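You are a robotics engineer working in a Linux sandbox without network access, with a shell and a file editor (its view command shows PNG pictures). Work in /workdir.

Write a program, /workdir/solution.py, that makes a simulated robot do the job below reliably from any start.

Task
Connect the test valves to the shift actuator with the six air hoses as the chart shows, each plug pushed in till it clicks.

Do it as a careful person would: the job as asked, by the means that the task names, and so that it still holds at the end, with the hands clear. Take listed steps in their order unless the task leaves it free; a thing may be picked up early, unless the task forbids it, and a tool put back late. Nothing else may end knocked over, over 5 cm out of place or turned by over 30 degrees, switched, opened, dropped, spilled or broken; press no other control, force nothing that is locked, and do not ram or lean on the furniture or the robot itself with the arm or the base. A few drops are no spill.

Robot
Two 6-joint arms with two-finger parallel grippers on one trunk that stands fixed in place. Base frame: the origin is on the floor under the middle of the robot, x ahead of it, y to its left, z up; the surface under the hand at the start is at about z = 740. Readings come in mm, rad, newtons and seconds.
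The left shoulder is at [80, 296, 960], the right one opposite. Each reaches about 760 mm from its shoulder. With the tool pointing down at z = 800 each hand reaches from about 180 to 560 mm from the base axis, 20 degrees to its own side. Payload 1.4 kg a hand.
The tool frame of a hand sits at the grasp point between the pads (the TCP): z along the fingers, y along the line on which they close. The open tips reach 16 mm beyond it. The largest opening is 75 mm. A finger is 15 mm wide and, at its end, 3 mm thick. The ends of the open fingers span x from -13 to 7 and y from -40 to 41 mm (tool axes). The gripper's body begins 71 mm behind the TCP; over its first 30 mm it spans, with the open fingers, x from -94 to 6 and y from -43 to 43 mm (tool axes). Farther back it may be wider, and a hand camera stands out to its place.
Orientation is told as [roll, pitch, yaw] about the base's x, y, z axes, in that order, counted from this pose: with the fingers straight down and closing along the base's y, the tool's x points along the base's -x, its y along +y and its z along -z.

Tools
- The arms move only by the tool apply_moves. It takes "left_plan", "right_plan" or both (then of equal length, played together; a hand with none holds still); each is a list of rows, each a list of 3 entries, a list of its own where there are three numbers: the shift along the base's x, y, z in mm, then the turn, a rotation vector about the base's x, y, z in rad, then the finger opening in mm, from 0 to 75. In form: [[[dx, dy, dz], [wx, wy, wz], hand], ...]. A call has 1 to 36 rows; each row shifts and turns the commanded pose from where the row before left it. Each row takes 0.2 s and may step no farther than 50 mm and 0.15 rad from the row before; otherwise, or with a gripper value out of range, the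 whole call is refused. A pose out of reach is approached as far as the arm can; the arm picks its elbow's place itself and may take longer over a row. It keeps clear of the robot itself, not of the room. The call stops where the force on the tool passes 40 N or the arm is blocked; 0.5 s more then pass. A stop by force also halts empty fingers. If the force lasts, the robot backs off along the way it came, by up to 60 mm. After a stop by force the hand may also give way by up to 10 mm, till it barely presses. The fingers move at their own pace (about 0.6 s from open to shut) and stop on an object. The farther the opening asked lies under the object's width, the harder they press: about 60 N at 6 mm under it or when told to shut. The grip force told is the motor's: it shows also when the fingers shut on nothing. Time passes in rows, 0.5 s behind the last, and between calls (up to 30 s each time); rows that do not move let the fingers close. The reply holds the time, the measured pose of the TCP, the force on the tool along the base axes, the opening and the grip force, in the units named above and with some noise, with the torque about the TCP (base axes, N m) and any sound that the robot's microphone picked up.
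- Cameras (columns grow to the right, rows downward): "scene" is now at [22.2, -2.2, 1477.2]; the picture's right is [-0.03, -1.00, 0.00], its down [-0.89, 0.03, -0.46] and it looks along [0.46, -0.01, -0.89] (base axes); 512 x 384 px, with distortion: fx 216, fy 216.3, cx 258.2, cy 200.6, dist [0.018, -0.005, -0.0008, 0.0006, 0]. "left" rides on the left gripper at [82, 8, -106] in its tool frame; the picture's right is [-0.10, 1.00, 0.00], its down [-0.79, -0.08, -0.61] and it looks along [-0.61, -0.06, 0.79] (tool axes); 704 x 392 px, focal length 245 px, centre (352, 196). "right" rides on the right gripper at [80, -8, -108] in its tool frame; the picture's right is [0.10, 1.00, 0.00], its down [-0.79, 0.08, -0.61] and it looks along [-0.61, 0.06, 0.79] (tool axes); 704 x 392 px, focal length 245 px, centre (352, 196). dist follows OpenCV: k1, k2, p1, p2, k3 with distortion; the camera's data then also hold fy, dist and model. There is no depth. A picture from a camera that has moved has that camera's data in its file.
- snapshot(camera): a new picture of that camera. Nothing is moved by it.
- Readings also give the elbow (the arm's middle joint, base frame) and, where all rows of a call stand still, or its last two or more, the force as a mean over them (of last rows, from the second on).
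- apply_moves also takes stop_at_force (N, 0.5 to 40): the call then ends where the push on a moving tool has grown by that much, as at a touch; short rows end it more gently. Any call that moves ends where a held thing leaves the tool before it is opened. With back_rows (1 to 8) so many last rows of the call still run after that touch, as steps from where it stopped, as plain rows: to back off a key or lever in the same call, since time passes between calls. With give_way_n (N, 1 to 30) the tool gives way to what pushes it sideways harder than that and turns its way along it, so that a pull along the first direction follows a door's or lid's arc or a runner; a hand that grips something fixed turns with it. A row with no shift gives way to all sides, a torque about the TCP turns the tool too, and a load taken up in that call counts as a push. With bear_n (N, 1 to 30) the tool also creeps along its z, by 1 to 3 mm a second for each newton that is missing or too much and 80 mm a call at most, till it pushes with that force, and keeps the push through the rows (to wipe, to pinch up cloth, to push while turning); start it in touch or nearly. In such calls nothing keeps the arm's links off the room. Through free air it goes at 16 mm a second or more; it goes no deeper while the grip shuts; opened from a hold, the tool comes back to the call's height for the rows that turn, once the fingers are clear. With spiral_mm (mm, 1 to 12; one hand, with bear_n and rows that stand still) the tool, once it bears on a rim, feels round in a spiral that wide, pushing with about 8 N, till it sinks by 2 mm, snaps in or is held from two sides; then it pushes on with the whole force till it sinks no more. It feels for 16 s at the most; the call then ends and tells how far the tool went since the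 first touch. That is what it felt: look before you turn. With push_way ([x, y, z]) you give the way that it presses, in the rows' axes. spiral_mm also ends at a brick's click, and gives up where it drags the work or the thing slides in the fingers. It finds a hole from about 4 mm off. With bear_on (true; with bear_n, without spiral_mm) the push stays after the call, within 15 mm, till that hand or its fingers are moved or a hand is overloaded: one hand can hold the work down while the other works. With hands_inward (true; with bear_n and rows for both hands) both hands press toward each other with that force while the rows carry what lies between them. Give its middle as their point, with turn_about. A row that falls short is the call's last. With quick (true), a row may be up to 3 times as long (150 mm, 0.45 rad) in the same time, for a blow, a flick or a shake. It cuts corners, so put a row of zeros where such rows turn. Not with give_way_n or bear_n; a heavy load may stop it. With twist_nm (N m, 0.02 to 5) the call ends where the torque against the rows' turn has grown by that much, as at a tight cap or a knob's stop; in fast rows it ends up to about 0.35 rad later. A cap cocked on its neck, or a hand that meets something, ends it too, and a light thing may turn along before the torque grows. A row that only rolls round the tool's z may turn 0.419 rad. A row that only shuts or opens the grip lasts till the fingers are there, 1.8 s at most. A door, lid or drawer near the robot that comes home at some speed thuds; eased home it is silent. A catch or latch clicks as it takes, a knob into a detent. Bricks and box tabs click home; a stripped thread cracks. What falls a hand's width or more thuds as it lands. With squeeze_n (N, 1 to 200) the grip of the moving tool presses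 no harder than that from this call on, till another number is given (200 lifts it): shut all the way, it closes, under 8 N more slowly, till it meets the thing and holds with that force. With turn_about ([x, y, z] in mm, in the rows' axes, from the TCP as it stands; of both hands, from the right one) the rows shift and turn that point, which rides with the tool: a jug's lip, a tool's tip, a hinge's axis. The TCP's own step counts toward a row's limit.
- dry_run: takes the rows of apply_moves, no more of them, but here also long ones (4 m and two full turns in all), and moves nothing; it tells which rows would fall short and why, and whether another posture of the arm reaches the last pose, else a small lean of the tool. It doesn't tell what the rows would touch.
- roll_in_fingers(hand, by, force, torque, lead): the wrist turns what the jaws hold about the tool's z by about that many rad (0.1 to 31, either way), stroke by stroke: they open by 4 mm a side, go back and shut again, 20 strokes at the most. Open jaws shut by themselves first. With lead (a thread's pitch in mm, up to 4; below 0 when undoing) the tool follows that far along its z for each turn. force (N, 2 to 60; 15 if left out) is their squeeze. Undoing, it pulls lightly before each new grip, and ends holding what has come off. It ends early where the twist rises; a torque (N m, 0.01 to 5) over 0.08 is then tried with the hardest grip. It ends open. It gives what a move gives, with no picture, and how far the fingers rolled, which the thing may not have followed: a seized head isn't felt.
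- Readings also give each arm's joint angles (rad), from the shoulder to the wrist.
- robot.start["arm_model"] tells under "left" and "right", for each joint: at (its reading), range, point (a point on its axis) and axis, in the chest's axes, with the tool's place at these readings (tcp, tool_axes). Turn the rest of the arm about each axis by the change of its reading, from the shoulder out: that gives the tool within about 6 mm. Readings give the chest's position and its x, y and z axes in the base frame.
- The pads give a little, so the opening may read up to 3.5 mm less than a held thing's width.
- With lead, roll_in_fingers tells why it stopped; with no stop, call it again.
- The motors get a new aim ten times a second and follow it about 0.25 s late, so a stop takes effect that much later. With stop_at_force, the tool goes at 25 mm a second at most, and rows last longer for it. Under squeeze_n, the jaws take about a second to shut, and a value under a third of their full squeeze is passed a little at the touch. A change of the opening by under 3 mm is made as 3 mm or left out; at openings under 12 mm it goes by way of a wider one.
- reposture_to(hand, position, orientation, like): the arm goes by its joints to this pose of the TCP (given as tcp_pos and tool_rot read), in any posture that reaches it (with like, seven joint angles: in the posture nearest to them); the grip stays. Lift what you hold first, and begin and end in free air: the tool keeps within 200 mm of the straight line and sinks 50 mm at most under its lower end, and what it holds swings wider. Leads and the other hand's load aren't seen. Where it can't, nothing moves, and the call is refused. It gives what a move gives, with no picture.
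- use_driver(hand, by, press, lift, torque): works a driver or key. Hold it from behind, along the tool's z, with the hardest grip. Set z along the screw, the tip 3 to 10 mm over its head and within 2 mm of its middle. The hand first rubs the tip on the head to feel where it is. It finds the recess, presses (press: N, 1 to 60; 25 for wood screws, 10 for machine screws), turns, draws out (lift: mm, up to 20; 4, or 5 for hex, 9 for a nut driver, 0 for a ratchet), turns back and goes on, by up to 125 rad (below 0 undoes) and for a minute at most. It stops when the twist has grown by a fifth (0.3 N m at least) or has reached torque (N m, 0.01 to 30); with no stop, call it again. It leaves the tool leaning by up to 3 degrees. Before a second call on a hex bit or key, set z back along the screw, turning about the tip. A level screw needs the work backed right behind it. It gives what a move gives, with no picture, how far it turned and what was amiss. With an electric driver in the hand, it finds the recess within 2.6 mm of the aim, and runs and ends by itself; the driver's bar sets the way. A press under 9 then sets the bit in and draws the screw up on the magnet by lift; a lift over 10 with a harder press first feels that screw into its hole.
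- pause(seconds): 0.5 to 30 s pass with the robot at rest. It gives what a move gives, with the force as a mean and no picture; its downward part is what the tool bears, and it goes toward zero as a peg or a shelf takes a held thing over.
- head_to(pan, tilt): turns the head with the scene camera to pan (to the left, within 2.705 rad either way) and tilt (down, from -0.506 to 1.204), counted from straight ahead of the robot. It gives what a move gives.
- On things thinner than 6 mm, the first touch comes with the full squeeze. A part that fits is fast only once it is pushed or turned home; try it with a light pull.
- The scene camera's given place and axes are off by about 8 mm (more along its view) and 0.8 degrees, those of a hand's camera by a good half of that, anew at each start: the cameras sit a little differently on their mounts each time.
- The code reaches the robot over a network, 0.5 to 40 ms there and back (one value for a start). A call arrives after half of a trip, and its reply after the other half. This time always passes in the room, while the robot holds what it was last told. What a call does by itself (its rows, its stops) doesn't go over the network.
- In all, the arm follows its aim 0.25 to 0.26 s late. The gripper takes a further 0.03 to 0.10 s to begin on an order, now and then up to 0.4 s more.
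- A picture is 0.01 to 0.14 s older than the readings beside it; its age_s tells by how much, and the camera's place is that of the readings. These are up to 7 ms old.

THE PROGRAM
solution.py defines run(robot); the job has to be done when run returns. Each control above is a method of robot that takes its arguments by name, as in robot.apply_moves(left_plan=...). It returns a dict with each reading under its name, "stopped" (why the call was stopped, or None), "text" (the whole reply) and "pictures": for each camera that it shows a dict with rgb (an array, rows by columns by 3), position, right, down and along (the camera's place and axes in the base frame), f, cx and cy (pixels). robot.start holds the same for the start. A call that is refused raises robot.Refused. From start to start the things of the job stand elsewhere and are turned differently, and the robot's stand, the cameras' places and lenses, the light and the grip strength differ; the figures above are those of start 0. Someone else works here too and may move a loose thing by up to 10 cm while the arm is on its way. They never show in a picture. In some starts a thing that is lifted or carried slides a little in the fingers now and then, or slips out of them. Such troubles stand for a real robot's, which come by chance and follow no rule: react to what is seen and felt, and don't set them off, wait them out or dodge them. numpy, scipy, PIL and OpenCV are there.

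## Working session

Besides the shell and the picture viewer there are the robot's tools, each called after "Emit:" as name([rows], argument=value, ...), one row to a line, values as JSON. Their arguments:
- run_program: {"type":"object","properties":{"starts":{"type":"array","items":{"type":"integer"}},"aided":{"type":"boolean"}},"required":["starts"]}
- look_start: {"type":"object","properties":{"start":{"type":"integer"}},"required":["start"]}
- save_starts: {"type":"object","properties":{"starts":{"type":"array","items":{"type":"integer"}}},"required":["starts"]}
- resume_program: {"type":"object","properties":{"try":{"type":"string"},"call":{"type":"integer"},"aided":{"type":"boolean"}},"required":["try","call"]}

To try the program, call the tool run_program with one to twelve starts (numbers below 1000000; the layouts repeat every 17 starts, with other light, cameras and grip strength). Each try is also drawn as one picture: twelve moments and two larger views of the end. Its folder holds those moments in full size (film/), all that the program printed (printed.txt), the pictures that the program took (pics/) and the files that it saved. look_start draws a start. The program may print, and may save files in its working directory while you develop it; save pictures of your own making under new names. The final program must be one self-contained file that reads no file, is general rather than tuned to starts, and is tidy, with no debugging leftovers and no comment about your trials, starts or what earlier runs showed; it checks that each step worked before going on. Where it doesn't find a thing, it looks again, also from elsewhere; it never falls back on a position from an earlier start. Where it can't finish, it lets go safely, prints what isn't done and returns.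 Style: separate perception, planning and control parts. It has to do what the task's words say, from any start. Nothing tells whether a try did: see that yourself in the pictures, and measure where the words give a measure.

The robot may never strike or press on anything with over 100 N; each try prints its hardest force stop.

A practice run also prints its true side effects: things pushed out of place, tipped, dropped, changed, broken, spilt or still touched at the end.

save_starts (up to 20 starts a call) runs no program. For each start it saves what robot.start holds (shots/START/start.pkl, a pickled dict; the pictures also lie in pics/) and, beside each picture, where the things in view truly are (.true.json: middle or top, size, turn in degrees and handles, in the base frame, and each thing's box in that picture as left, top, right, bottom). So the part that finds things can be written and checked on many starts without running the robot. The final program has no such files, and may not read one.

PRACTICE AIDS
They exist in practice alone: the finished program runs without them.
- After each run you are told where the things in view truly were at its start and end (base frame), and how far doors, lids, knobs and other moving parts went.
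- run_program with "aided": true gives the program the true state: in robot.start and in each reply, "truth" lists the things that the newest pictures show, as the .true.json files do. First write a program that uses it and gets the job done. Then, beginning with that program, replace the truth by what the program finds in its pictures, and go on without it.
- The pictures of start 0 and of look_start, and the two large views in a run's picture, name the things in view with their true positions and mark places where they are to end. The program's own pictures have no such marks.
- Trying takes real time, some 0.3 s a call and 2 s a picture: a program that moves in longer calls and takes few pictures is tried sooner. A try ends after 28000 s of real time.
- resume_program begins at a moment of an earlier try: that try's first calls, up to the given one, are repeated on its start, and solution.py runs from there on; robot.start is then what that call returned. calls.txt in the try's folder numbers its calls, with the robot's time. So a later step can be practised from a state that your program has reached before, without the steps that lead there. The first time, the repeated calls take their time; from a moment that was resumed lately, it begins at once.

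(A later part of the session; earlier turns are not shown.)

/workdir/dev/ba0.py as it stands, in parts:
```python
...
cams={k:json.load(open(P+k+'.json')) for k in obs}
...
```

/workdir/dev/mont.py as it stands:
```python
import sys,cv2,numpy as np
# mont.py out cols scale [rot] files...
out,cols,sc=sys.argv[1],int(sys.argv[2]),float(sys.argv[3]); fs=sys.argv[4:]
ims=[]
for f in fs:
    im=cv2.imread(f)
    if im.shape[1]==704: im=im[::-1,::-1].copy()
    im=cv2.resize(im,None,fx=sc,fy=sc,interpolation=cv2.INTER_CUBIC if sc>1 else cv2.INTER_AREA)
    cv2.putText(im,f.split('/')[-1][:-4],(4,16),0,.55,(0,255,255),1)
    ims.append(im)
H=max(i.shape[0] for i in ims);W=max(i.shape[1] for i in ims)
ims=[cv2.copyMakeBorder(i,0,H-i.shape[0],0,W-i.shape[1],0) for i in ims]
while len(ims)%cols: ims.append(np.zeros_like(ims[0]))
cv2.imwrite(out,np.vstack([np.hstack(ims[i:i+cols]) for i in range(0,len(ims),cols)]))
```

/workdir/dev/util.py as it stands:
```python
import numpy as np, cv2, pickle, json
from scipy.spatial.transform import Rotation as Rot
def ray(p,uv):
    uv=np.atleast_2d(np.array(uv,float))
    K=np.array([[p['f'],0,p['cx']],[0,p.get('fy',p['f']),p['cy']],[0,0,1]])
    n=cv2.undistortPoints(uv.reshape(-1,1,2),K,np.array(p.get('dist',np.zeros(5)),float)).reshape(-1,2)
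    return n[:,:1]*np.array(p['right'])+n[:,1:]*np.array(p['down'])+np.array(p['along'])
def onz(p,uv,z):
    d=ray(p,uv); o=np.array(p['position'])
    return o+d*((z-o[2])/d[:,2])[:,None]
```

Emit:
run_program(starts=[0,1,2,3,4,5,6,7,8,9,10,11], aided=true)

```text
start 0: the program ran to its end; ended at 15 s after 16 calls; force stops 0; side effects: none; picture: runs/004_start0/film.png
truly, at the start (base frame, mm): blue air hose middle [344.0, 191.0, 743.0]; blue hose plug middle [475.0, 220.0, 748.0], turned -95.0 degrees; blue hose plug middle [468.0, 140.0, 748.0], turned -95.0 degrees; green air hose middle [303.0, -62.0, 744.0]; green hose plug middle [430.0, -28.0, 748.0], turned -95.0 degrees; green hose plug middle [429.0, -108.0, 748.0], turned -92.0 degrees; red air hose middle [388.0, 360.0, 743.0]; red hose plug middle [506.0, 423.0, 748.0], turned -79.0 degrees; red hose plug middle [521.0, 344.0, 748.0], turned -79.0 degrees; yellow air hose middle [332.0, -168.0, 743.0]; yellow hose plug middle [464.0, -149.0, 748.0], turned -99.0 degrees; yellow hose plug middle [451.0, -228.0, 748.0], turned -99.0 degrees; white air hose middle [327.0, 12.0, 744.0]; white hose plug middle [435.0, 89.0, 748.0], turned -71.0 degrees; white hose plug middle [460.0, 12.0, 748.0], turned -77.0 degrees; orange air hose middle [251.0, -400.0, 743.0]
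truly, at the end (base frame, mm): blue air hose middle [344.0, 191.0, 743.0]; blue hose plug middle [475.0, 220.0, 748.0], turned -95.0 degrees; blue hose plug middle [468.0, 140.0, 748.0], turned -95.0 degrees; green air hose middle [303.0, -62.0, 744.0]; green hose plug middle [430.0, -28.0, 748.0], turned -95.0 degrees; green hose plug middle [429.0, -108.0, 748.0], turned -92.0 degrees; red air hose middle [388.0, 360.0, 743.0]; red hose plug middle [506.0, 423.0, 748.0], turned -79.0 degrees; red hose plug middle [521.0, 344.0, 748.0], turned -79.0 degrees; yellow air hose middle [332.0, -168.0, 743.0]; yellow hose plug middle [464.0, -149.0, 748.0], turned -99.0 degrees; yellow hose plug middle [451.0, -228.0, 748.0], turned -99.0 degrees; white air hose middle [327.0, 12.0, 744.0]; white hose plug middle [435.0, 89.0, 748.0], turned -71.0 degrees; white hose plug middle [460.0, 12.0, 748.0], turned -77.0 degrees; orange air hose middle [251.0, -400.0, 743.0]

start 1: the program ran to its end; ended at 16 s after 16 calls; force stops 0; side effects: none; picture: runs/004_start1/film.png
truly, at the start (base frame, mm): blue air hose middle [319.0, 184.0, 743.0]; blue hose plug middle [449.0, 216.0, 748.0], turned -94.0 degrees; blue hose plug middle [444.0, 136.0, 748.0], turned -94.0 degrees; green air hose middle [347.0, 23.0, 743.0]; green hose plug middle [477.0, 54.0, 748.0], turned -94.0 degrees; green hose plug middle [471.0, -26.0, 748.0], turned -94.0 degrees; red air hose middle [434.0, 317.0, 743.0]; red hose plug middle [517.0, 421.0, 748.0], turned -56.0 degrees; red hose plug middle [562.0, 355.0, 748.0], turned -56.0 degrees; yellow air hose middle [268.0, -106.0, 743.0]; yellow hose plug middle [400.0, -82.0, 748.0], turned -97.0 degrees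; yellow hose plug middle [390.0, -162.0, 748.0], turned -97.0 degrees; white air hose middle [251.0, 148.0, 744.0]; white hose plug middle [381.0, 177.0, 748.0], turned -95.0 degrees; white hose plug middle [374.0, 98.0, 748.0], turned -95.0 degrees; orange air hose middle [256.0, -369.0, 743.0]
truly, at the end (base frame, mm): blue air hose middle [319.0, 184.0, 743.0]; blue hose plug middle [449.0, 216.0, 748.0], turned -94.0 degrees; blue hose plug middle [444.0, 136.0, 748.0], turned -94.0 degrees; green air hose middle [347.0, 23.0, 743.0]; green hose plug middle [477.0, 54.0, 748.0], turned -94.0 degrees; green hose plug middle [471.0, -26.0, 748.0], turned -94.0 degrees; red air hose middle [434.0, 317.0, 743.0]; red hose plug middle [517.0, 421.0, 748.0], turned -56.0 degrees; red hose plug middle [562.0, 355.0, 748.0], turned -56.0 degrees; yellow air hose middle [268.0, -106.0, 743.0]; yellow hose plug middle [400.0, -82.0, 748.0], turned -97.0 degrees; yellow hose plug middle [390.0, -162.0, 748.0], turned -97.0 degrees; white air hose middle [251.0, 148.0, 744.0]; white hose plug middle [381.0, 177.0, 748.0], turned -95.0 degrees; white hose plug middle [374.0, 98.0, 748.0], turned -95.0 degrees; orange air hose middle [256.0, -369.0, 743.0]

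start 2: the program ran to its end; ended at 15 s after 16 calls; force stops 0; side effects: none; picture: runs/004_start2/film.png
truly, at the start (base frame, mm): blue air hose middle [301.0, 136.0, 744.0]; blue hose plug middle [421.0, 216.0, 748.0], turned -70.0 degrees; blue hose plug middle [420.0, 137.0, 748.0], turned -70.0 degrees; green air hose middle [287.0, -45.0, 744.0]; green hose plug middle [420.0, -29.0, 748.0], turned -98.0 degrees; green hose plug middle [406.0, -103.0, 748.0], turned -101.0 degrees; red air hose middle [341.0, 315.0, 743.0]; red hose plug middle [469.0, 355.0, 748.0], turned -90.0 degrees; red hose plug middle [469.0, 275.0, 748.0], turned -90.0 degrees; yellow air hose middle [348.0, -102.0, 743.0]; yellow hose plug middle [477.0, -67.0, 748.0], turned -93.0 degrees; yellow hose plug middle [474.0, -147.0, 748.0], turned -93.0 degrees; white air hose middle [307.0, 48.0, 744.0]; white hose plug middle [429.0, 91.0, 748.0], turned -86.0 degrees; white hose plug middle [440.0, 15.0, 748.0], turned -90.0 degrees; orange air hose middle [275.0, -233.0, 743.0]
truly, at the end (base frame, mm): blue air hose middle [301.0, 136.0, 744.0]; blue hose plug middle [421.0, 216.0, 748.0], turned -70.0 degrees; blue hose plug middle [420.0, 137.0, 748.0], turned -70.0 degrees; green air hose middle [287.0, -45.0, 744.0]; green hose plug middle [420.0, -29.0, 748.0], turned -98.0 degrees; green hose plug middle [406.0, -103.0, 748.0], turned -101.0 degrees; red air hose middle [341.0, 315.0, 743.0]; red hose plug middle [469.0, 355.0, 748.0], turned -90.0 degrees; red hose plug middle [469.0, 275.0, 748.0], turned -90.0 degrees; yellow air hose middle [348.0, -102.0, 743.0]; yellow hose plug middle [477.0, -67.0, 748.0], turned -93.0 degrees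; yellow hose plug middle [474.0, -147.0, 748.0], turned -93.0 degrees; white air hose middle [307.0, 48.0, 744.0]; white hose plug middle [429.0, 91.0, 748.0], turned -86.0 degrees; white hose plug middle [440.0, 15.0, 748.0], turned -90.0 degrees; orange air hose middle [275.0, -233.0, 743.0]

start 3: the program ran to its end; ended at 16 s after 16 calls; force stops 0; side effects: none; picture: runs/004_start3/film.png
truly, at the start (base frame, mm): blue air hose middle [293.0, 80.0, 744.0]; blue hose plug middle [410.0, 143.0, 748.0], turned -84.0 degrees; blue hose plug middle [425.0, 64.0, 748.0], turned -81.0 degrees; green air hose middle [281.0, -95.0, 743.0]; green hose plug middle [380.0, -5.0, 748.0], turned -65.0 degrees; green hose plug middle [413.0, -78.0, 748.0], turned -65.0 degrees; red air hose middle [353.0, 379.0, 743.0]; red hose plug middle [486.0, 390.0, 748.0], turned -102.0 degrees; red hose plug middle [468.0, 312.0, 748.0], turned -102.0 degrees; yellow air hose middle [250.0, -207.0, 743.0]; yellow hose plug middle [367.0, -142.0, 748.0], turned -78.0 degrees; yellow hose plug middle [383.0, -220.0, 748.0], turned -78.0 degrees; white air hose middle [303.0, 155.0, 743.0]; white hose plug middle [435.0, 180.0, 748.0], turned -98.0 degrees; white hose plug middle [423.0, 102.0, 748.0], turned -89.0 degrees; orange air hose middle [345.0, -361.0, 743.0]
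truly, at the end (base frame, mm): blue air hose middle [293.0, 80.0, 744.0]; blue hose plug middle [410.0, 143.0, 748.0], turned -84.0 degrees; blue hose plug middle [425.0, 64.0, 748.0], turned -81.0 degrees; green air hose middle [281.0, -95.0, 743.0]; green hose plug middle [380.0, -5.0, 748.0], turned -65.0 degrees; green hose plug middle [413.0, -78.0, 748.0], turned -65.0 degrees; red air hose middle [353.0, 379.0, 743.0]; red hose plug middle [486.0, 390.0, 748.0], turned -102.0 degrees; red hose plug middle [468.0, 312.0, 748.0], turned -102.0 degrees; yellow air hose middle [250.0, -207.0, 743.0]; yellow hose plug middle [367.0, -142.0, 748.0], turned -78.0 degrees; yellow hose plug middle [383.0, -220.0, 748.0], turned -78.0 degrees; white air hose middle [303.0, 155.0, 743.0]; white hose plug middle [435.0, 180.0, 748.0], turned -98.0 degrees; white hose plug middle [423.0, 102.0, 748.0], turned -89.0 degrees; orange air hose middle [345.0, -361.0, 743.0]

start 4: the program ran to its end; ended at 15 s after 16 calls; force stops 0; side effects: none; picture: runs/004_start4/film.png
truly, at the start (base frame, mm): blue air hose middle [331.0, 97.0, 743.0]; blue hose plug middle [459.0, 135.0, 748.0], turned -91.0 degrees; blue hose plug middle [457.0, 55.0, 748.0], turned -91.0 degrees; green air hose middle [343.0, -78.0, 743.0]; green hose plug middle [464.0, -22.0, 748.0], turned -82.0 degrees; green hose plug middle [474.0, -101.0, 748.0], turned -82.0 degrees; red air hose middle [263.0, 339.0, 743.0]; red hose plug middle [396.0, 346.0, 748.0], turned -105.0 degrees; red hose plug middle [376.0, 268.0, 748.0], turned -104.0 degrees; yellow air hose middle [314.0, -198.0, 743.0]; yellow hose plug middle [436.0, -145.0, 748.0], turned -84.0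 degrees; yellow hose plug middle [444.0, -225.0, 748.0], turned -84.0 degrees; white air hose middle [333.0, 153.0, 744.0]; white hose plug middle [466.0, 171.0, 748.0], turned -101.0 degrees; white hose plug middle [451.0, 92.0, 748.0], turned -100.0 degrees; orange air hose middle [329.0, -353.0, 743.0]
truly, at the end (base frame, mm): blue air hose middle [331.0, 97.0, 743.0]; blue hose plug middle [459.0, 135.0, 748.0], turned -91.0 degrees; blue hose plug middle [457.0, 55.0, 748.0], turned -91.0 degrees; green air hose middle [343.0, -78.0, 743.0]; green hose plug middle [464.0, -22.0, 748.0], turned -82.0 degrees; green hose plug middle [474.0, -101.0, 748.0], turned -82.0 degrees; red air hose middle [263.0, 339.0, 743.0]; red hose plug middle [396.0, 346.0, 748.0], turned -105.0 degrees; red hose plug middle [376.0, 268.0, 748.0], turned -104.0 degrees; yellow air hose middle [314.0, -198.0, 743.0]; yellow hose plug middle [436.0, -145.0, 748.0], turned -84.0 degrees; yellow hose plug middle [444.0, -225.0, 748.0], turned -84.0 degrees; white air hose middle [333.0, 153.0, 744.0]; white hose plug middle [466.0, 171.0, 748.0], turned -101.0 degrees; white hose plug middle [451.0, 92.0, 748.0], turned -100.0 degrees; orange air hose middle [329.0, -353.0, 743.0]

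start 5: the program ran to its end; ended at 16 s after 16 calls; force stops 0; side effects: none; picture: runs/004_start5/film.png
truly, at the start (base frame, mm): blue air hose middle [285.0, 169.0, 744.0]; blue hose plug middle [411.0, 215.0, 748.0], turned -87.0 degrees; blue hose plug middle [414.0, 137.0, 748.0], turned -91.0 degrees; green air hose middle [321.0, -82.0, 743.0]; green hose plug middle [446.0, -33.0, 748.0], turned -86.0 degrees; green hose plug middle [451.0, -113.0, 748.0], turned -86.0 degrees; red air hose middle [361.0, 373.0, 743.0]; red hose plug middle [494.0, 358.0, 748.0], turned -114.0 degrees; red hose plug middle [461.0, 285.0, 748.0], turned -114.0 degrees; yellow air hose middle [301.0, -200.0, 743.0]; yellow hose plug middle [427.0, -155.0, 748.0], turned -87.0 degrees; yellow hose plug middle [430.0, -235.0, 748.0], turned -87.0 degrees; white air hose middle [287.0, 75.0, 744.0]; white hose plug middle [420.0, 87.0, 748.0], turned -99.0 degrees; white hose plug middle [404.0, 9.0, 748.0], turned -101.0 degrees; orange air hose middle [308.0, -355.0, 743.0]
truly, at the end (base frame, mm): blue air hose middle [285.0, 169.0, 744.0]; blue hose plug middle [411.0, 215.0, 748.0], turned -87.0 degrees; blue hose plug middle [414.0, 137.0, 748.0], turned -91.0 degrees; green air hose middle [321.0, -82.0, 743.0]; green hose plug middle [446.0, -33.0, 748.0], turned -86.0 degrees; green hose plug middle [451.0, -113.0, 748.0], turned -86.0 degrees; red air hose middle [361.0, 373.0, 743.0]; red hose plug middle [494.0, 358.0, 748.0], turned -114.0 degrees; red hose plug middle [461.0, 285.0, 748.0], turned -114.0 degrees; yellow air hose middle [301.0, -200.0, 743.0]; yellow hose plug middle [427.0, -155.0, 748.0], turned -87.0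 degrees; yellow hose plug middle [430.0, -235.0, 748.0], turned -87.0 degrees; white air hose middle [287.0, 75.0, 744.0]; white hose plug middle [420.0, 87.0, 748.0], turned -99.0 degrees; white hose plug middle [404.0, 9.0, 748.0], turned -101.0 degrees; orange air hose middle [308.0, -355.0, 743.0]

start 6: the program ran to its end; ended at 16 s after 16 calls; force stops 0; side effects: none; picture: runs/004_start6/film.png
truly, at the start (base frame, mm): blue air hose middle [276.0, 212.0, 743.0]; blue hose plug middle [407.0, 235.0, 748.0], turned -98.0 degrees; blue hose plug middle [397.0, 156.0, 748.0], turned -98.0 degrees; green air hose middle [253.0, 57.0, 743.0]; green hose plug middle [386.0, 65.0, 748.0], turned -104.0 degrees; green hose plug middle [367.0, -12.0, 748.0], turned -104.0 degrees; red air hose middle [327.0, 399.0, 743.0]; red hose plug middle [460.0, 401.0, 748.0], turned -107.0 degrees; red hose plug middle [437.0, 324.0, 748.0], turned -107.0 degrees; yellow air hose middle [341.0, -66.0, 743.0]; yellow hose plug middle [474.0, -55.0, 748.0], turned -103.0 degrees; yellow hose plug middle [457.0, -133.0, 748.0], turned -103.0 degrees; white air hose middle [343.0, 96.0, 744.0]; white hose plug middle [468.0, 144.0, 748.0], turned -90.0 degrees; white hose plug middle [468.0, 64.0, 748.0], turned -90.0 degrees; orange air hose middle [335.0, -256.0, 743.0]
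truly, at the end (base frame, mm): blue air hose middle [276.0, 212.0, 743.0]; blue hose plug middle [407.0, 235.0, 748.0], turned -98.0 degrees; blue hose plug middle [397.0, 156.0, 748.0], turned -98.0 degrees; green air hose middle [253.0, 57.0, 743.0]; green hose plug middle [386.0, 65.0, 748.0], turned -104.0 degrees; green hose plug middle [367.0, -12.0, 748.0], turned -104.0 degrees; red air hose middle [327.0, 399.0, 743.0]; red hose plug middle [460.0, 401.0, 748.0], turned -107.0 degrees; red hose plug middle [437.0, 324.0, 748.0], turned -107.0 degrees; yellow air hose middle [341.0, -66.0, 743.0]; yellow hose plug middle [474.0, -55.0, 748.0], turned -103.0 degrees; yellow hose plug middle [457.0, -133.0, 748.0], turned -103.0 degrees; white air hose middle [343.0, 96.0, 744.0]; white hose plug middle [468.0, 144.0, 748.0], turned -90.0 degrees; white hose plug middle [468.0, 64.0, 748.0], turned -90.0 degrees; orange air hose middle [335.0, -256.0, 743.0]

start 7: the program ran to its end; ended at 15 s after 16 calls; force stops 0; side effects: none; picture: runs/004_start7/film.png
truly, at the start (base frame, mm): blue air hose middle [342.0, 203.0, 743.0]; blue hose plug middle [475.0, 216.0, 748.0], turned -102.0 degrees; blue hose plug middle [458.0, 137.0, 748.0], turned -102.0 degrees; green air hose middle [319.0, -10.0, 744.0]; green hose plug middle [445.0, -24.0, 748.0], turned -115.0 degrees; green hose plug middle [427.0, -95.0, 748.0], turned -114.0 degrees; red air hose middle [380.0, 387.0, 743.0]; red hose plug middle [505.0, 340.0, 748.0], turned -128.0 degrees; red hose plug middle [456.0, 277.0, 748.0], turned -128.0 degrees; yellow air hose middle [341.0, -200.0, 743.0]; yellow hose plug middle [462.0, -143.0, 748.0], turned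 -83.0 degrees; yellow hose plug middle [472.0, -223.0, 748.0], turned -83.0 degrees; white air hose middle [335.0, 74.0, 744.0]; white hose plug middle [466.0, 98.0, 748.0], turned -95.0 degrees; white hose plug middle [457.0, 19.0, 748.0], turned -100.0 degrees; orange air hose middle [320.0, -360.0, 743.0]
truly, at the end (base frame, mm): blue air hose middle [342.0, 203.0, 743.0]; blue hose plug middle [475.0, 216.0, 748.0], turned -102.0 degrees; blue hose plug middle [458.0, 137.0, 748.0], turned -102.0 degrees; green air hose middle [319.0, -10.0, 744.0]; green hose plug middle [445.0, -24.0, 748.0], turned -115.0 degrees; green hose plug middle [427.0, -95.0, 748.0], turned -114.0 degrees; red air hose middle [380.0, 387.0, 743.0]; red hose plug middle [505.0, 340.0, 748.0], turned -128.0 degrees; red hose plug middle [456.0, 277.0, 748.0], turned -128.0 degrees; yellow air hose middle [341.0, -200.0, 743.0]; yellow hose plug middle [462.0, -143.0, 748.0], turned -83.0 degrees; yellow hose plug middle [472.0, -223.0, 748.0], turned -83.0 degrees; white air hose middle [335.0, 74.0, 744.0]; white hose plug middle [466.0, 98.0, 748.0], turned -95.0 degrees; white hose plug middle [457.0, 19.0, 748.0], turned -100.0 degrees; orange air hose middle [320.0, -360.0, 743.0]

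start 8: the program ran to its end; ended at 16 s after 16 calls; force stops 0; side effects: none; picture: runs/004_start8/film.png
truly, at the start (base frame, mm): blue air hose middle [345.0, 252.0, 743.0]; blue hose plug middle [465.0, 311.0, 748.0], turned -80.0 degrees; blue hose plug middle [477.0, 232.0, 748.0], turned -81.0 degrees; green air hose middle [252.0, 17.0, 743.0]; green hose plug middle [383.0, 39.0, 748.0], turned -98.0 degrees; green hose plug middle [372.0, -40.0, 748.0], turned -98.0 degrees; red air hose middle [419.0, 354.0, 743.0]; red hose plug middle [538.0, 414.0, 748.0], turned -81.0 degrees; red hose plug middle [551.0, 335.0, 748.0], turned -81.0 degrees; yellow air hose middle [355.0, -137.0, 744.0]; yellow hose plug middle [475.0, -69.0, 748.0], turned -106.0 degrees; yellow hose plug middle [453.0, -146.0, 748.0], turned -106.0 degrees; white air hose middle [293.0, 127.0, 743.0]; white hose plug middle [412.0, 187.0, 748.0], turned -81.0 degrees; white hose plug middle [424.0, 108.0, 748.0], turned -81.0 degrees; orange air hose middle [270.0, -274.0, 743.0]
truly, at the end (base frame, mm): blue air hose middle [345.0, 252.0, 743.0]; blue hose plug middle [465.0, 311.0, 748.0], turned -80.0 degrees; blue hose plug middle [477.0, 232.0, 748.0], turned -81.0 degrees; green air hose middle [252.0, 17.0, 743.0]; green hose plug middle [383.0, 39.0, 748.0], turned -98.0 degrees; green hose plug middle [372.0, -40.0, 748.0], turned -98.0 degrees; red air hose middle [419.0, 354.0, 743.0]; red hose plug middle [538.0, 414.0, 748.0], turned -81.0 degrees; red hose plug middle [551.0, 335.0, 748.0], turned -81.0 degrees; yellow air hose middle [355.0, -137.0, 744.0]; yellow hose plug middle [475.0, -69.0, 748.0], turned -106.0 degrees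; yellow hose plug middle [453.0, -146.0, 748.0], turned -106.0 degrees; white air hose middle [293.0, 127.0, 743.0]; white hose plug middle [412.0, 187.0, 748.0], turned -81.0 degrees; white hose plug middle [424.0, 108.0, 748.0], turned -81.0 degrees; orange air hose middle [270.0, -274.0, 743.0]

start 9: the program ran to its end; ended at 16 s after 16 calls; force stops 0; side effects: none; picture: runs/004_start9/film.png
truly, at the start (base frame, mm): blue air hose middle [343.0, 183.0, 743.0]; blue hose plug middle [469.0, 228.0, 748.0], turned -88.0 degrees; blue hose plug middle [472.0, 148.0, 748.0], turned -88.0 degrees; green air hose middle [341.0, -52.0, 743.0]; green hose plug middle [473.0, -30.0, 748.0], turned -98.0 degrees; green hose plug middle [462.0, -109.0, 748.0], turned -98.0 degrees; red air hose middle [266.0, 193.0, 744.0]; red hose plug middle [377.0, 267.0, 748.0], turned -73.0 degrees; red hose plug middle [399.0, 191.0, 748.0], turned -73.0 degrees; yellow air hose middle [256.0, -230.0, 743.0]; yellow hose plug middle [354.0, -140.0, 748.0], turned -65.0 degrees; yellow hose plug middle [389.0, -212.0, 748.0], turned -65.0 degrees; white air hose middle [277.0, 69.0, 743.0]; white hose plug middle [410.0, 82.0, 748.0], turned -102.0 degrees; white hose plug middle [393.0, 3.0, 748.0], turned -102.0 degrees; orange air hose middle [332.0, -340.0, 743.0]
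truly, at the end (base frame, mm): blue air hose middle [343.0, 183.0, 743.0]; blue hose plug middle [469.0, 228.0, 748.0], turned -88.0 degrees; blue hose plug middle [472.0, 148.0, 748.0], turned -88.0 degrees; green air hose middle [341.0, -52.0, 743.0]; green hose plug middle [473.0, -30.0, 748.0], turned -98.0 degrees; green hose plug middle [462.0, -109.0, 748.0], turned -98.0 degrees; red air hose middle [266.0, 193.0, 744.0]; red hose plug middle [377.0, 267.0, 748.0], turned -73.0 degrees; red hose plug middle [399.0, 191.0, 748.0], turned -73.0 degrees; yellow air hose middle [256.0, -230.0, 743.0]; yellow hose plug middle [354.0, -140.0, 748.0], turned -65.0 degrees; yellow hose plug middle [389.0, -212.0, 748.0], turned -65.0 degrees; white air hose middle [277.0, 69.0, 743.0]; white hose plug middle [410.0, 82.0, 748.0], turned -102.0 degrees; white hose plug middle [393.0, 3.0, 748.0], turned -102.0 degrees; orange air hose middle [332.0, -340.0, 743.0]

start 10: the program ran to its end; ended at 15 s after 16 calls; force stops 0; side effects: none; picture: runs/004_start10/film.png
truly, at the start (base frame, mm): blue air hose middle [320.0, 221.0, 743.0]; blue hose plug middle [453.0, 228.0, 748.0], turned -105.0 degrees; blue hose plug middle [433.0, 150.0, 748.0], turned -105.0 degrees; green air hose middle [257.0, -55.0, 745.0]; green hose plug middle [381.0, -2.0, 748.0], turned -83.0 degrees; green hose plug middle [385.0, -81.0, 748.0], turned -85.0 degrees; red air hose middle [326.0, 330.0, 743.0]; red hose plug middle [458.0, 354.0, 748.0], turned -97.0 degrees; red hose plug middle [448.0, 275.0, 748.0], turned -97.0 degrees; yellow air hose middle [347.0, -116.0, 747.0]; yellow hose plug middle [465.0, -82.0, 748.0], turned -83.0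 degrees; yellow hose plug middle [474.0, -162.0, 748.0], turned -83.0 degrees; white air hose middle [332.0, 12.0, 743.0]; white hose plug middle [453.0, 68.0, 748.0], turned -81.0 degrees; white hose plug middle [463.0, -11.0, 748.0], turned -82.0 degrees; orange air hose middle [251.0, -160.0, 743.0]
truly, at the end (base frame, mm): blue air hose middle [320.0, 221.0, 743.0]; blue hose plug middle [453.0, 228.0, 748.0], turned -105.0 degrees; blue hose plug middle [433.0, 150.0, 748.0], turned -105.0 degrees; green air hose middle [257.0, -55.0, 745.0]; green hose plug middle [381.0, -2.0, 748.0], turned -83.0 degrees; green hose plug middle [385.0, -81.0, 748.0], turned -85.0 degrees; red air hose middle [326.0, 330.0, 743.0]; red hose plug middle [458.0, 354.0, 748.0], turned -97.0 degrees; red hose plug middle [448.0, 275.0, 748.0], turned -97.0 degrees; yellow air hose middle [347.0, -116.0, 747.0]; yellow hose plug middle [465.0, -82.0, 748.0], turned -83.0 degrees; yellow hose plug middle [474.0, -162.0, 748.0], turned -83.0 degrees; white air hose middle [332.0, 12.0, 743.0]; white hose plug middle [453.0, 68.0, 748.0], turned -81.0 degrees; white hose plug middle [463.0, -11.0, 748.0], turned -82.0 degrees; orange air hose middle [251.0, -160.0, 743.0]

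start 11: the program ran to its end; ended at 16 s after 16 calls; force stops 0; side effects: none; picture: runs/004_start11/film.png
truly, at the start (base frame, mm): blue air hose middle [316.0, 189.0, 744.0]; blue hose plug middle [437.0, 233.0, 748.0], turned -85.0 degrees; blue hose plug middle [448.0, 156.0, 748.0], turned -88.0 degrees; green air hose middle [254.0, 58.0, 743.0]; green hose plug middle [387.0, 43.0, 748.0], turned -114.0 degrees; green hose plug middle [355.0, -30.0, 748.0], turned -114.0 degrees; red air hose middle [294.0, 276.0, 744.0]; red hose plug middle [401.0, 361.0, 748.0], turned -67.0 degrees; red hose plug middle [424.0, 287.0, 748.0], turned -74.0 degrees; yellow air hose middle [317.0, -117.0, 743.0]; yellow hose plug middle [447.0, -84.0, 748.0], turned -93.0 degrees; yellow hose plug middle [442.0, -164.0, 748.0], turned -93.0 degrees; white air hose middle [331.0, 85.0, 744.0]; white hose plug middle [461.0, 112.0, 748.0], turned -100.0 degrees; white hose plug middle [447.0, 33.0, 748.0], turned -100.0 degrees; orange air hose middle [342.0, -258.0, 743.0]
truly, at the end (base frame, mm): blue air hose middle [316.0, 189.0, 744.0]; blue hose plug middle [437.0, 233.0, 748.0], turned -85.0 degrees; blue hose plug middle [448.0, 156.0, 748.0], turned -88.0 degrees; green air hose middle [254.0, 58.0, 743.0]; green hose plug middle [387.0, 43.0, 748.0], turned -114.0 degrees; green hose plug middle [355.0, -30.0, 748.0], turned -114.0 degrees; red air hose middle [294.0, 276.0, 744.0]; red hose plug middle [401.0, 361.0, 748.0], turned -67.0 degrees; red hose plug middle [424.0, 287.0, 748.0], turned -74.0 degrees; yellow air hose middle [317.0, -117.0, 743.0]; yellow hose plug middle [447.0, -84.0, 748.0], turned -93.0 degrees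; yellow hose plug middle [442.0, -164.0, 748.0], turned -93.0 degrees; white air hose middle [331.0, 85.0, 744.0]; white hose plug middle [461.0, 112.0, 748.0], turned -100.0 degrees; white hose plug middle [447.0, 33.0, 748.0], turned -100.0 degrees; orange air hose middle [342.0, -258.0, 743.0]
```

```bash
cd /workdir; ls runs runs/004_start0 runs/004_start0/pics
```

```text
runs:
002_start1
003_start0
004_start0
004_start1
004_start10
004_start11
004_start2
004_start3
004_start4
004_start5
004_start6
004_start7
004_start8
004_start9

runs/004_start0:
calls.txt
film
film.png
log.pkl
pics
printed.txt
solution.py

runs/004_start0/pics:
000_left.json
000_left.png
000_right.json
000_right.png
000_scene.json
000_scene.png
002_scene.json
002_scene.png
004_left.json
004_left.png
005_right.json
005_right.png
007_left.json
007_left.png
008_right.json
008_right.png
011_left.json
011_left.png
012_right.json
012_right.png
014_left.json
014_left.png
015_right.json
015_right.png
018_right.json
018_right.png
```

```bash
cd /workdir; cat > dev/t1.py <<'E'
import sys; sys.path.insert(0,'dev')
from util import *
def proj(p,X):
    R=np.array([p['right'],p['down'],p['along']]); q=(X-np.array(p['position']))@R.T
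    K=np.array([[p['f'],0,p['cx']],[0,p.get('fy',p['f']),p['cy']],[0,0,1]])
    return cv2.projectPoints(q.reshape(-1,3),np.zeros(3),np.zeros(3),K,np.array(p.get('dist',np.zeros(5)),float))[0].reshape(X.shape[:-1]+(2,))
out=[]
for i in range(12):
    st,log=pickle.load(open(f'runs/004_start{i}/log.pkl','rb'))
    p=log[1][2]['pictures']['scene']
    x,y=np.meshgrid(np.arange(800,100,-2.),np.arange(600,-600,-2.),indexing='ij')
    uv=proj(p,np.dstack([x,y,x*0+740])).astype(np.float32)-.5
    im=cv2.remap(p['rgb'][...,::-1].copy(),uv[...,0],uv[...,1],cv2.INTER_CUBIC)
    cv2.line(im,(0,142),(600,142),(0,0,255),1);cv2.line(im,(300,0),(300,350),(0,0,255),1)
    out.append(im); print(i,p['position'],p['f'],log[2][2]['left_tcp_pos'],st['pictures']['left']['f'],st['pictures']['right']['f'],st['pictures']['left']['cx'])
cv2.imwrite('v/a.png',np.vstack([np.hstack(out[i:i+3]) for i in range(0,12,3)]))
E
python3 dev/t1.py; python3 dev/mont.py v/b.png 3 0.9 runs/004_start{1,4,5,7,9,10}/pics/007_left.png runs/004_start{1,4,5,7,9,10}/pics/008_right.png
```

```text
0 [  22.3   -2.2 1477.2] 216.0 [393.3, 192.9, 930.9] 244.9 244.9 352.0
1 [  19.3   -6.7 1474.9] 240.3 [392.9, 192.9, 932.4] 244.9 244.9 352.0
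2 [  29.4    9.5 1484.7] 237.3 [393.3, 190.4, 932.1] 244.9 244.9 352.0
3 [  20.4    7.4 1475.9] 232.5 [394.3, 191.4, 929.4] 244.9 244.9 352.0
4 [  23.1    3.4 1478. ] 210.4 [389.9, 190.8, 932.3] 244.9 244.9 352.0
5 [  20.9   15.5 1477.5] 198.6 [392.2, 193.0, 932.1] 244.9 244.9 352.0
6 [  20.8    8.8 1476.5] 267.2 [392.6, 191.1, 930.1] 244.9 244.9 352.0
7 [  23.9    6.1 1478.9] 232.8 [392.6, 193.0, 931.8] 244.9 244.9 352.0
8 [  21.9   -4.4 1477. ] 238.7 [395.0, 191.0, 931.1] 244.9 244.9 352.0
9 [  20.3   -7.  1475.8] 257.6 [393.9, 191.6, 929.7] 244.9 244.9 352.0
10 [  20.9    5.3 1476.2] 214.4 [393.2, 192.3, 932.5] 244.9 244.9 352.0
11 [  17.2   14.  1474.2] 240.1 [393.0, 192.0, 932.0] 244.9 244.9 352.0
```

View /workdir/v/a.png

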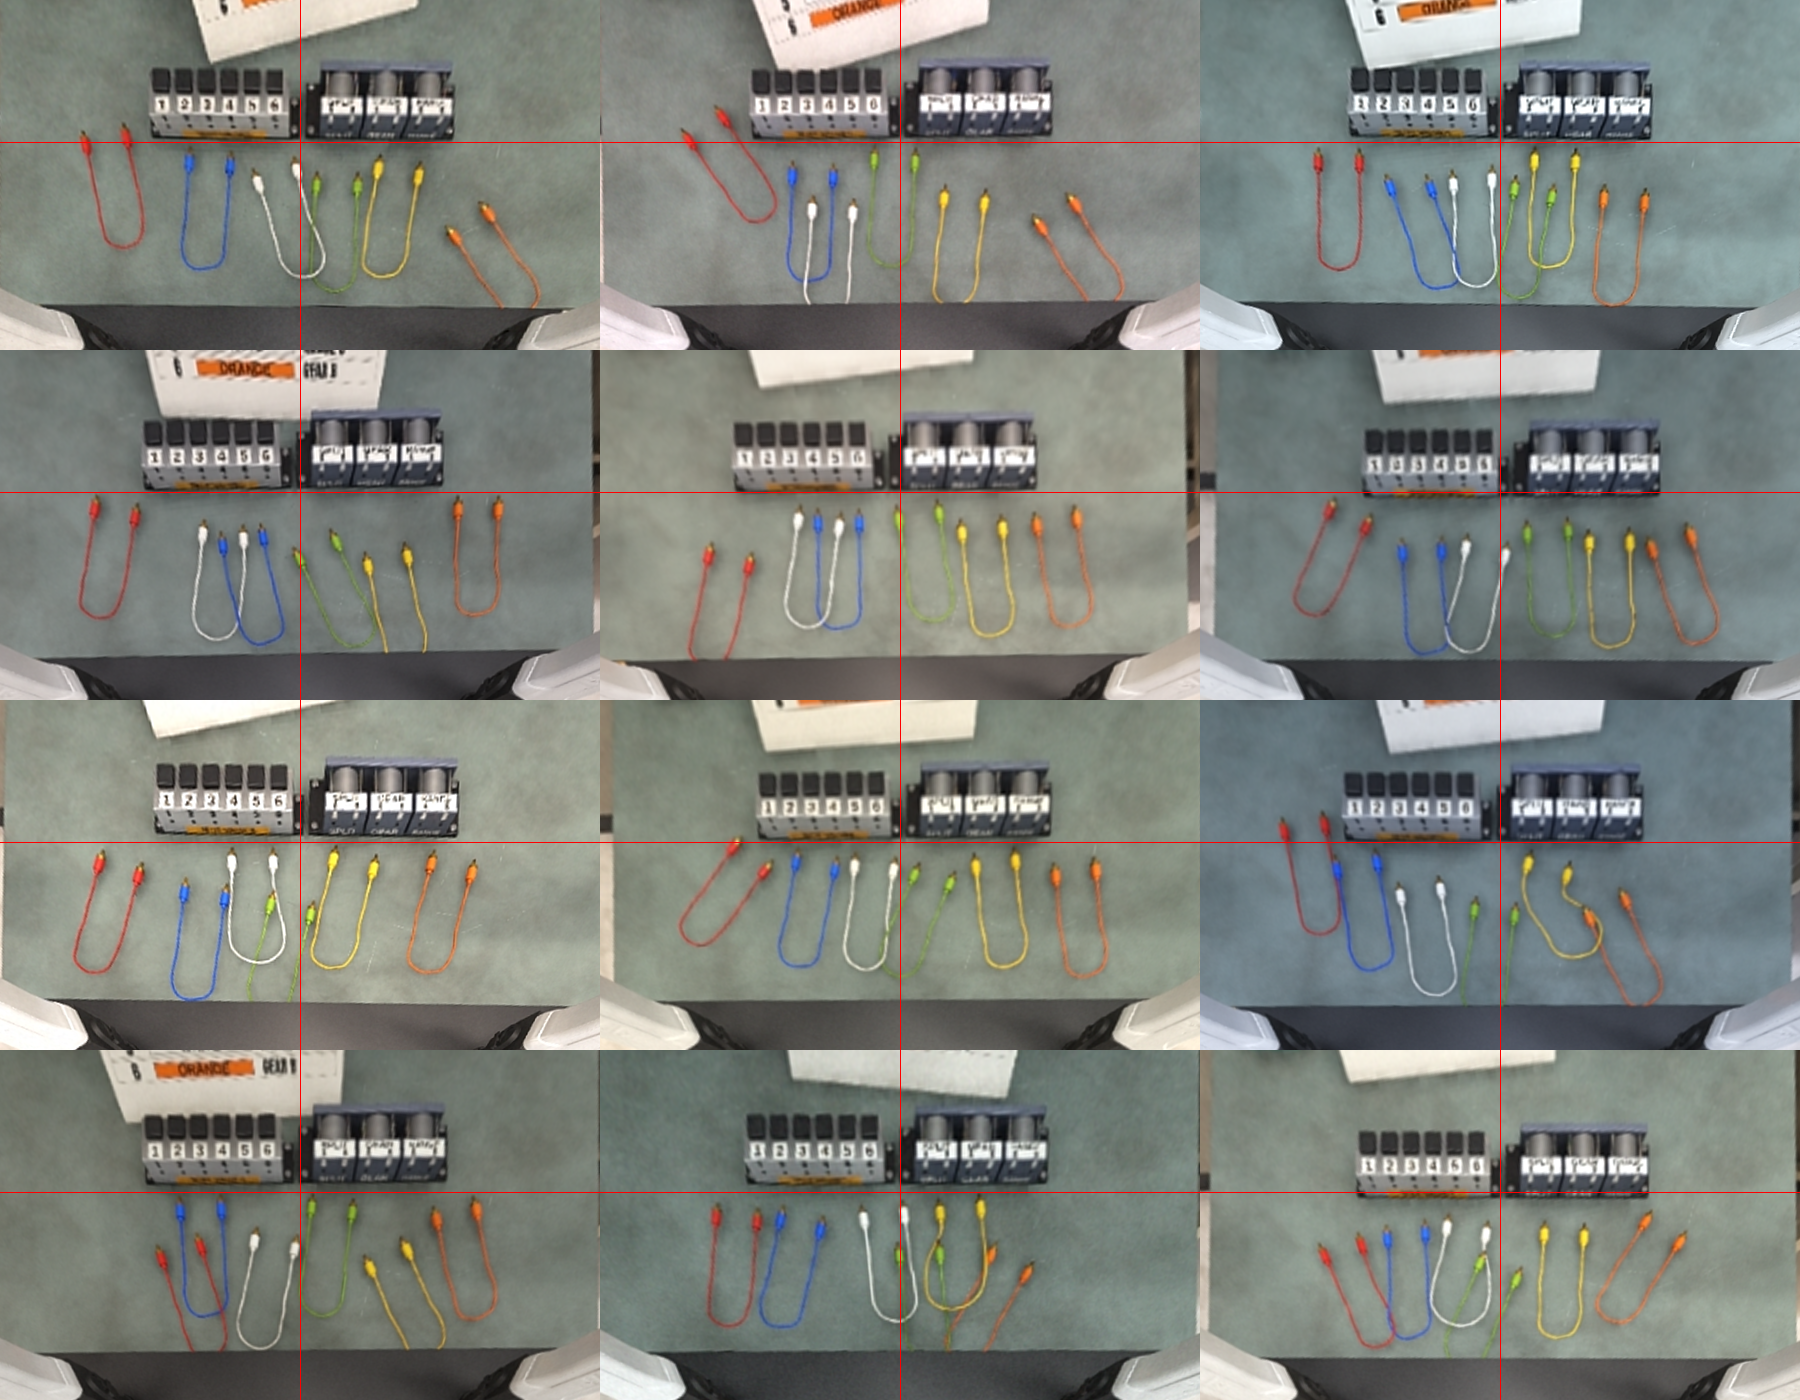

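View /workdir/v/b.png

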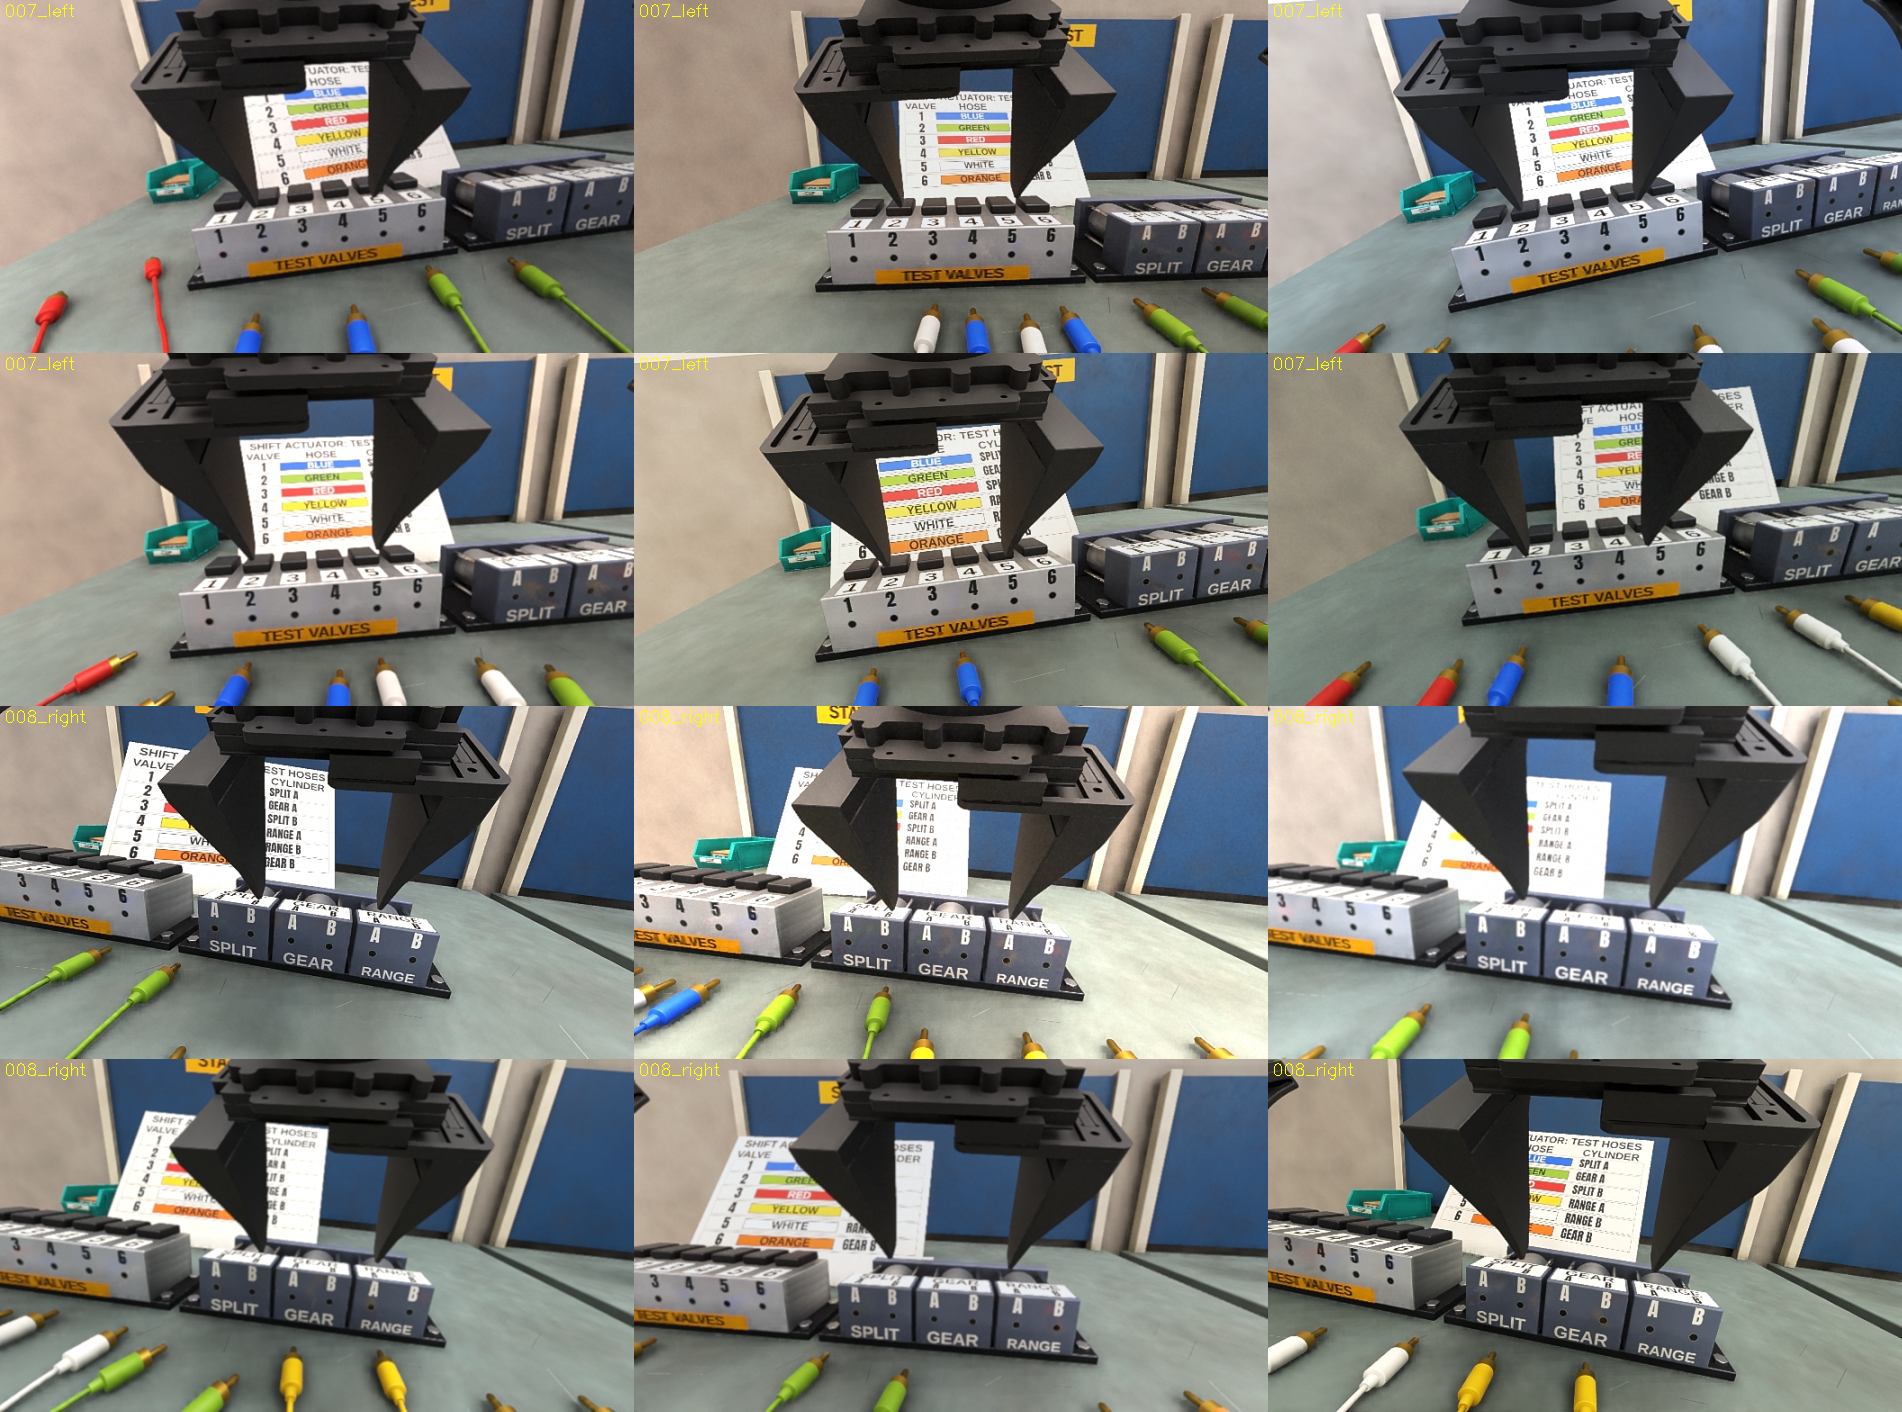

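```bash
cd /workdir; cat >> dev/ba0.py <<'E'
outs=[]
for i,k in enumerate(obs):
    c=cams[k]; e=s.x[len(names)+6*i:][:6]
    R=Rot.from_rotvec(e[:3]).as_matrix()@np.array([c['right'],c['down'],c['along']]).T; t=np.array(c['position'])+e[3:]
    z,y=np.meshgrid(np.arange(80,-10,-1/3),np.arange(310,-310,-1/3),indexing='ij')
    q=(np.dstack([y*0+515.1,y,z+740])-t)@R
    outs.append(cv2.remap(cv2.imread(P+k+'.png'),(c['f']*q[...,0]/q[...,2]+351.5).astype('f'),(c['f']*q[...,1]/q[...,2]+195.5).astype('f'),cv2.INTER_CUBIC))
im=np.vstack(outs[:2])
for y in range(-300,301,20): X=int((310-y)*3); cv2.line(im,(X,262),(X,278),(0,0,255)); cv2.putText(im,str(y),(X-12,260),0,.35,(0,0,255))
for z in range(0,71,10): Y=int((80-z)*3); cv2.line(im,(920,Y),(940,Y),(0,0,255));cv2.line(im,(920,Y+270),(940,Y+270),(0,0,255))
cv2.imwrite('v/a.png',im)
E
python3 dev/ba0.py >/dev/null; cat > dev/t2.py <<'E'
import sys; sys.path.insert(0,'dev')
from util import *
R0=np.diag([-1.,1,-1])
for i in range(17):
    s=pickle.load(open(f'shots/{i}/start.pkl','rb')); o=[]
    for h in('left','right'):
        R=Rot.from_euler('xyz',s[h+'_tool_rot']).as_matrix()@R0; p=s['pictures'][h]
        o+=[(R.T@(p['position']-s[h+'_tcp_pos'])).round(1),(R.T@p['along']).round(3),(R.T@p['right']).round(3)]
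    print(i,*o)
E
python3 dev/t2.py; fc-list | head -5; python3 -c "import PIL; print(PIL.__version__); from PIL import features; print(features.check('freetype2'))"
```

```text
0 [  81.4    8.  -106.8] [-0.61  -0.059  0.791] [-0.096  0.995 -0.   ] [  79.5   -7.9 -107.9] [-0.608  0.061  0.791] [ 0.098  0.995 -0.001]
1 [  80.1    7.7 -108.5] [-0.609 -0.06   0.791] [-0.099  0.995 -0.001] [  80.2   -7.9 -108.4] [-0.61   0.059  0.79 ] [0.098 0.995 0.001]
2 [  79.9    7.7 -108.3] [-0.608 -0.059  0.791] [-0.097  0.995  0.   ] [  79.9   -8.1 -108.3] [-0.608  0.061  0.792] [ 0.099  0.995 -0.001]
3 [  79.7    8.  -108.1] [-0.61  -0.061  0.79 ] [-0.099  0.995 -0.   ] [  79.6   -7.7 -108.3] [-0.609  0.059  0.791] [0.098 0.995 0.001]
4 [  79.7    7.8 -108.2] [-0.608 -0.062  0.792] [-0.1    0.995  0.001] [  79.9   -7.8 -108.3] [-0.608  0.057  0.792] [0.095 0.995 0.001]
5 [  79.6    7.9 -108.2] [-0.611 -0.06   0.79 ] [-0.097  0.995  0.001] [  79.6   -7.9 -108. ] [-0.61  0.06  0.79] [0.098 0.995 0.001]
6 [  79.7    7.8 -108.4] [-0.61  -0.059  0.79 ] [-0.097  0.995 -0.001] [  79.9   -7.5 -108.1] [-0.61  0.06  0.79] [ 0.097  0.995 -0.001]
7 [  79.9    8.  -108.4] [-0.609 -0.06   0.791] [-0.097  0.995  0.001] [  79.8   -7.9 -108. ] [-0.61   0.059  0.79 ] [0.098 0.995 0.001]
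8 [  79.8    8.2 -108.4] [-0.608 -0.06   0.791] [-0.098  0.995  0.001] [  79.7   -7.8 -107.8] [-0.608  0.06   0.791] [ 0.099  0.995 -0.   ]
9 [  79.7    7.8 -108. ] [-0.608 -0.061  0.791] [-0.098  0.995  0.001] [  79.8   -7.8 -108.1] [-0.609  0.059  0.791] [0.098 0.995 0.001]
10 [  79.7    7.9 -108.4] [-0.61 -0.06  0.79] [-0.098  0.995  0.   ] [  80.    -7.8 -108. ] [-0.609  0.061  0.791] [ 0.098  0.995 -0.002]
11 [  79.9    7.6 -108. ] [-0.609 -0.059  0.791] [-0.097  0.995 -0.001] [  80.2   -7.6 -107.9] [-0.61   0.062  0.79 ] [ 0.098  0.995 -0.002]
12 [  80.     7.6 -108.3] [-0.609 -0.059  0.791] [-0.097  0.995 -0.   ] [  79.8   -8.  -108.1] [-0.608  0.062  0.792] [ 0.098  0.995 -0.002]
13 [  80.4    8.1 -108.3] [-0.61 -0.06  0.79] [-0.098  0.995 -0.   ] [  80.    -8.1 -108. ] [-0.608  0.06   0.791] [0.098 0.995 0.   ]
14 [  80.1    7.7 -108.2] [-0.612 -0.059  0.789] [-0.097  0.995 -0.   ] [  80.    -7.9 -108.1] [-0.611  0.06   0.789] [0.098 0.995 0.   ]
15 [  79.9    7.4 -108.4] [-0.611 -0.057  0.79 ] [-0.096  0.995 -0.002] [  79.6   -7.9 -108.2] [-0.61   0.061  0.79 ] [ 0.099  0.995 -0.001]
16 [  79.9    7.9 -108. ] [-0.61  -0.061  0.79 ] [-0.099  0.995  0.001] [  79.7   -7.5 -108.3] [-0.61   0.059  0.79 ] [0.097 0.995 0.001]
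12.3.0
Truebash: fc-list: command not found
```

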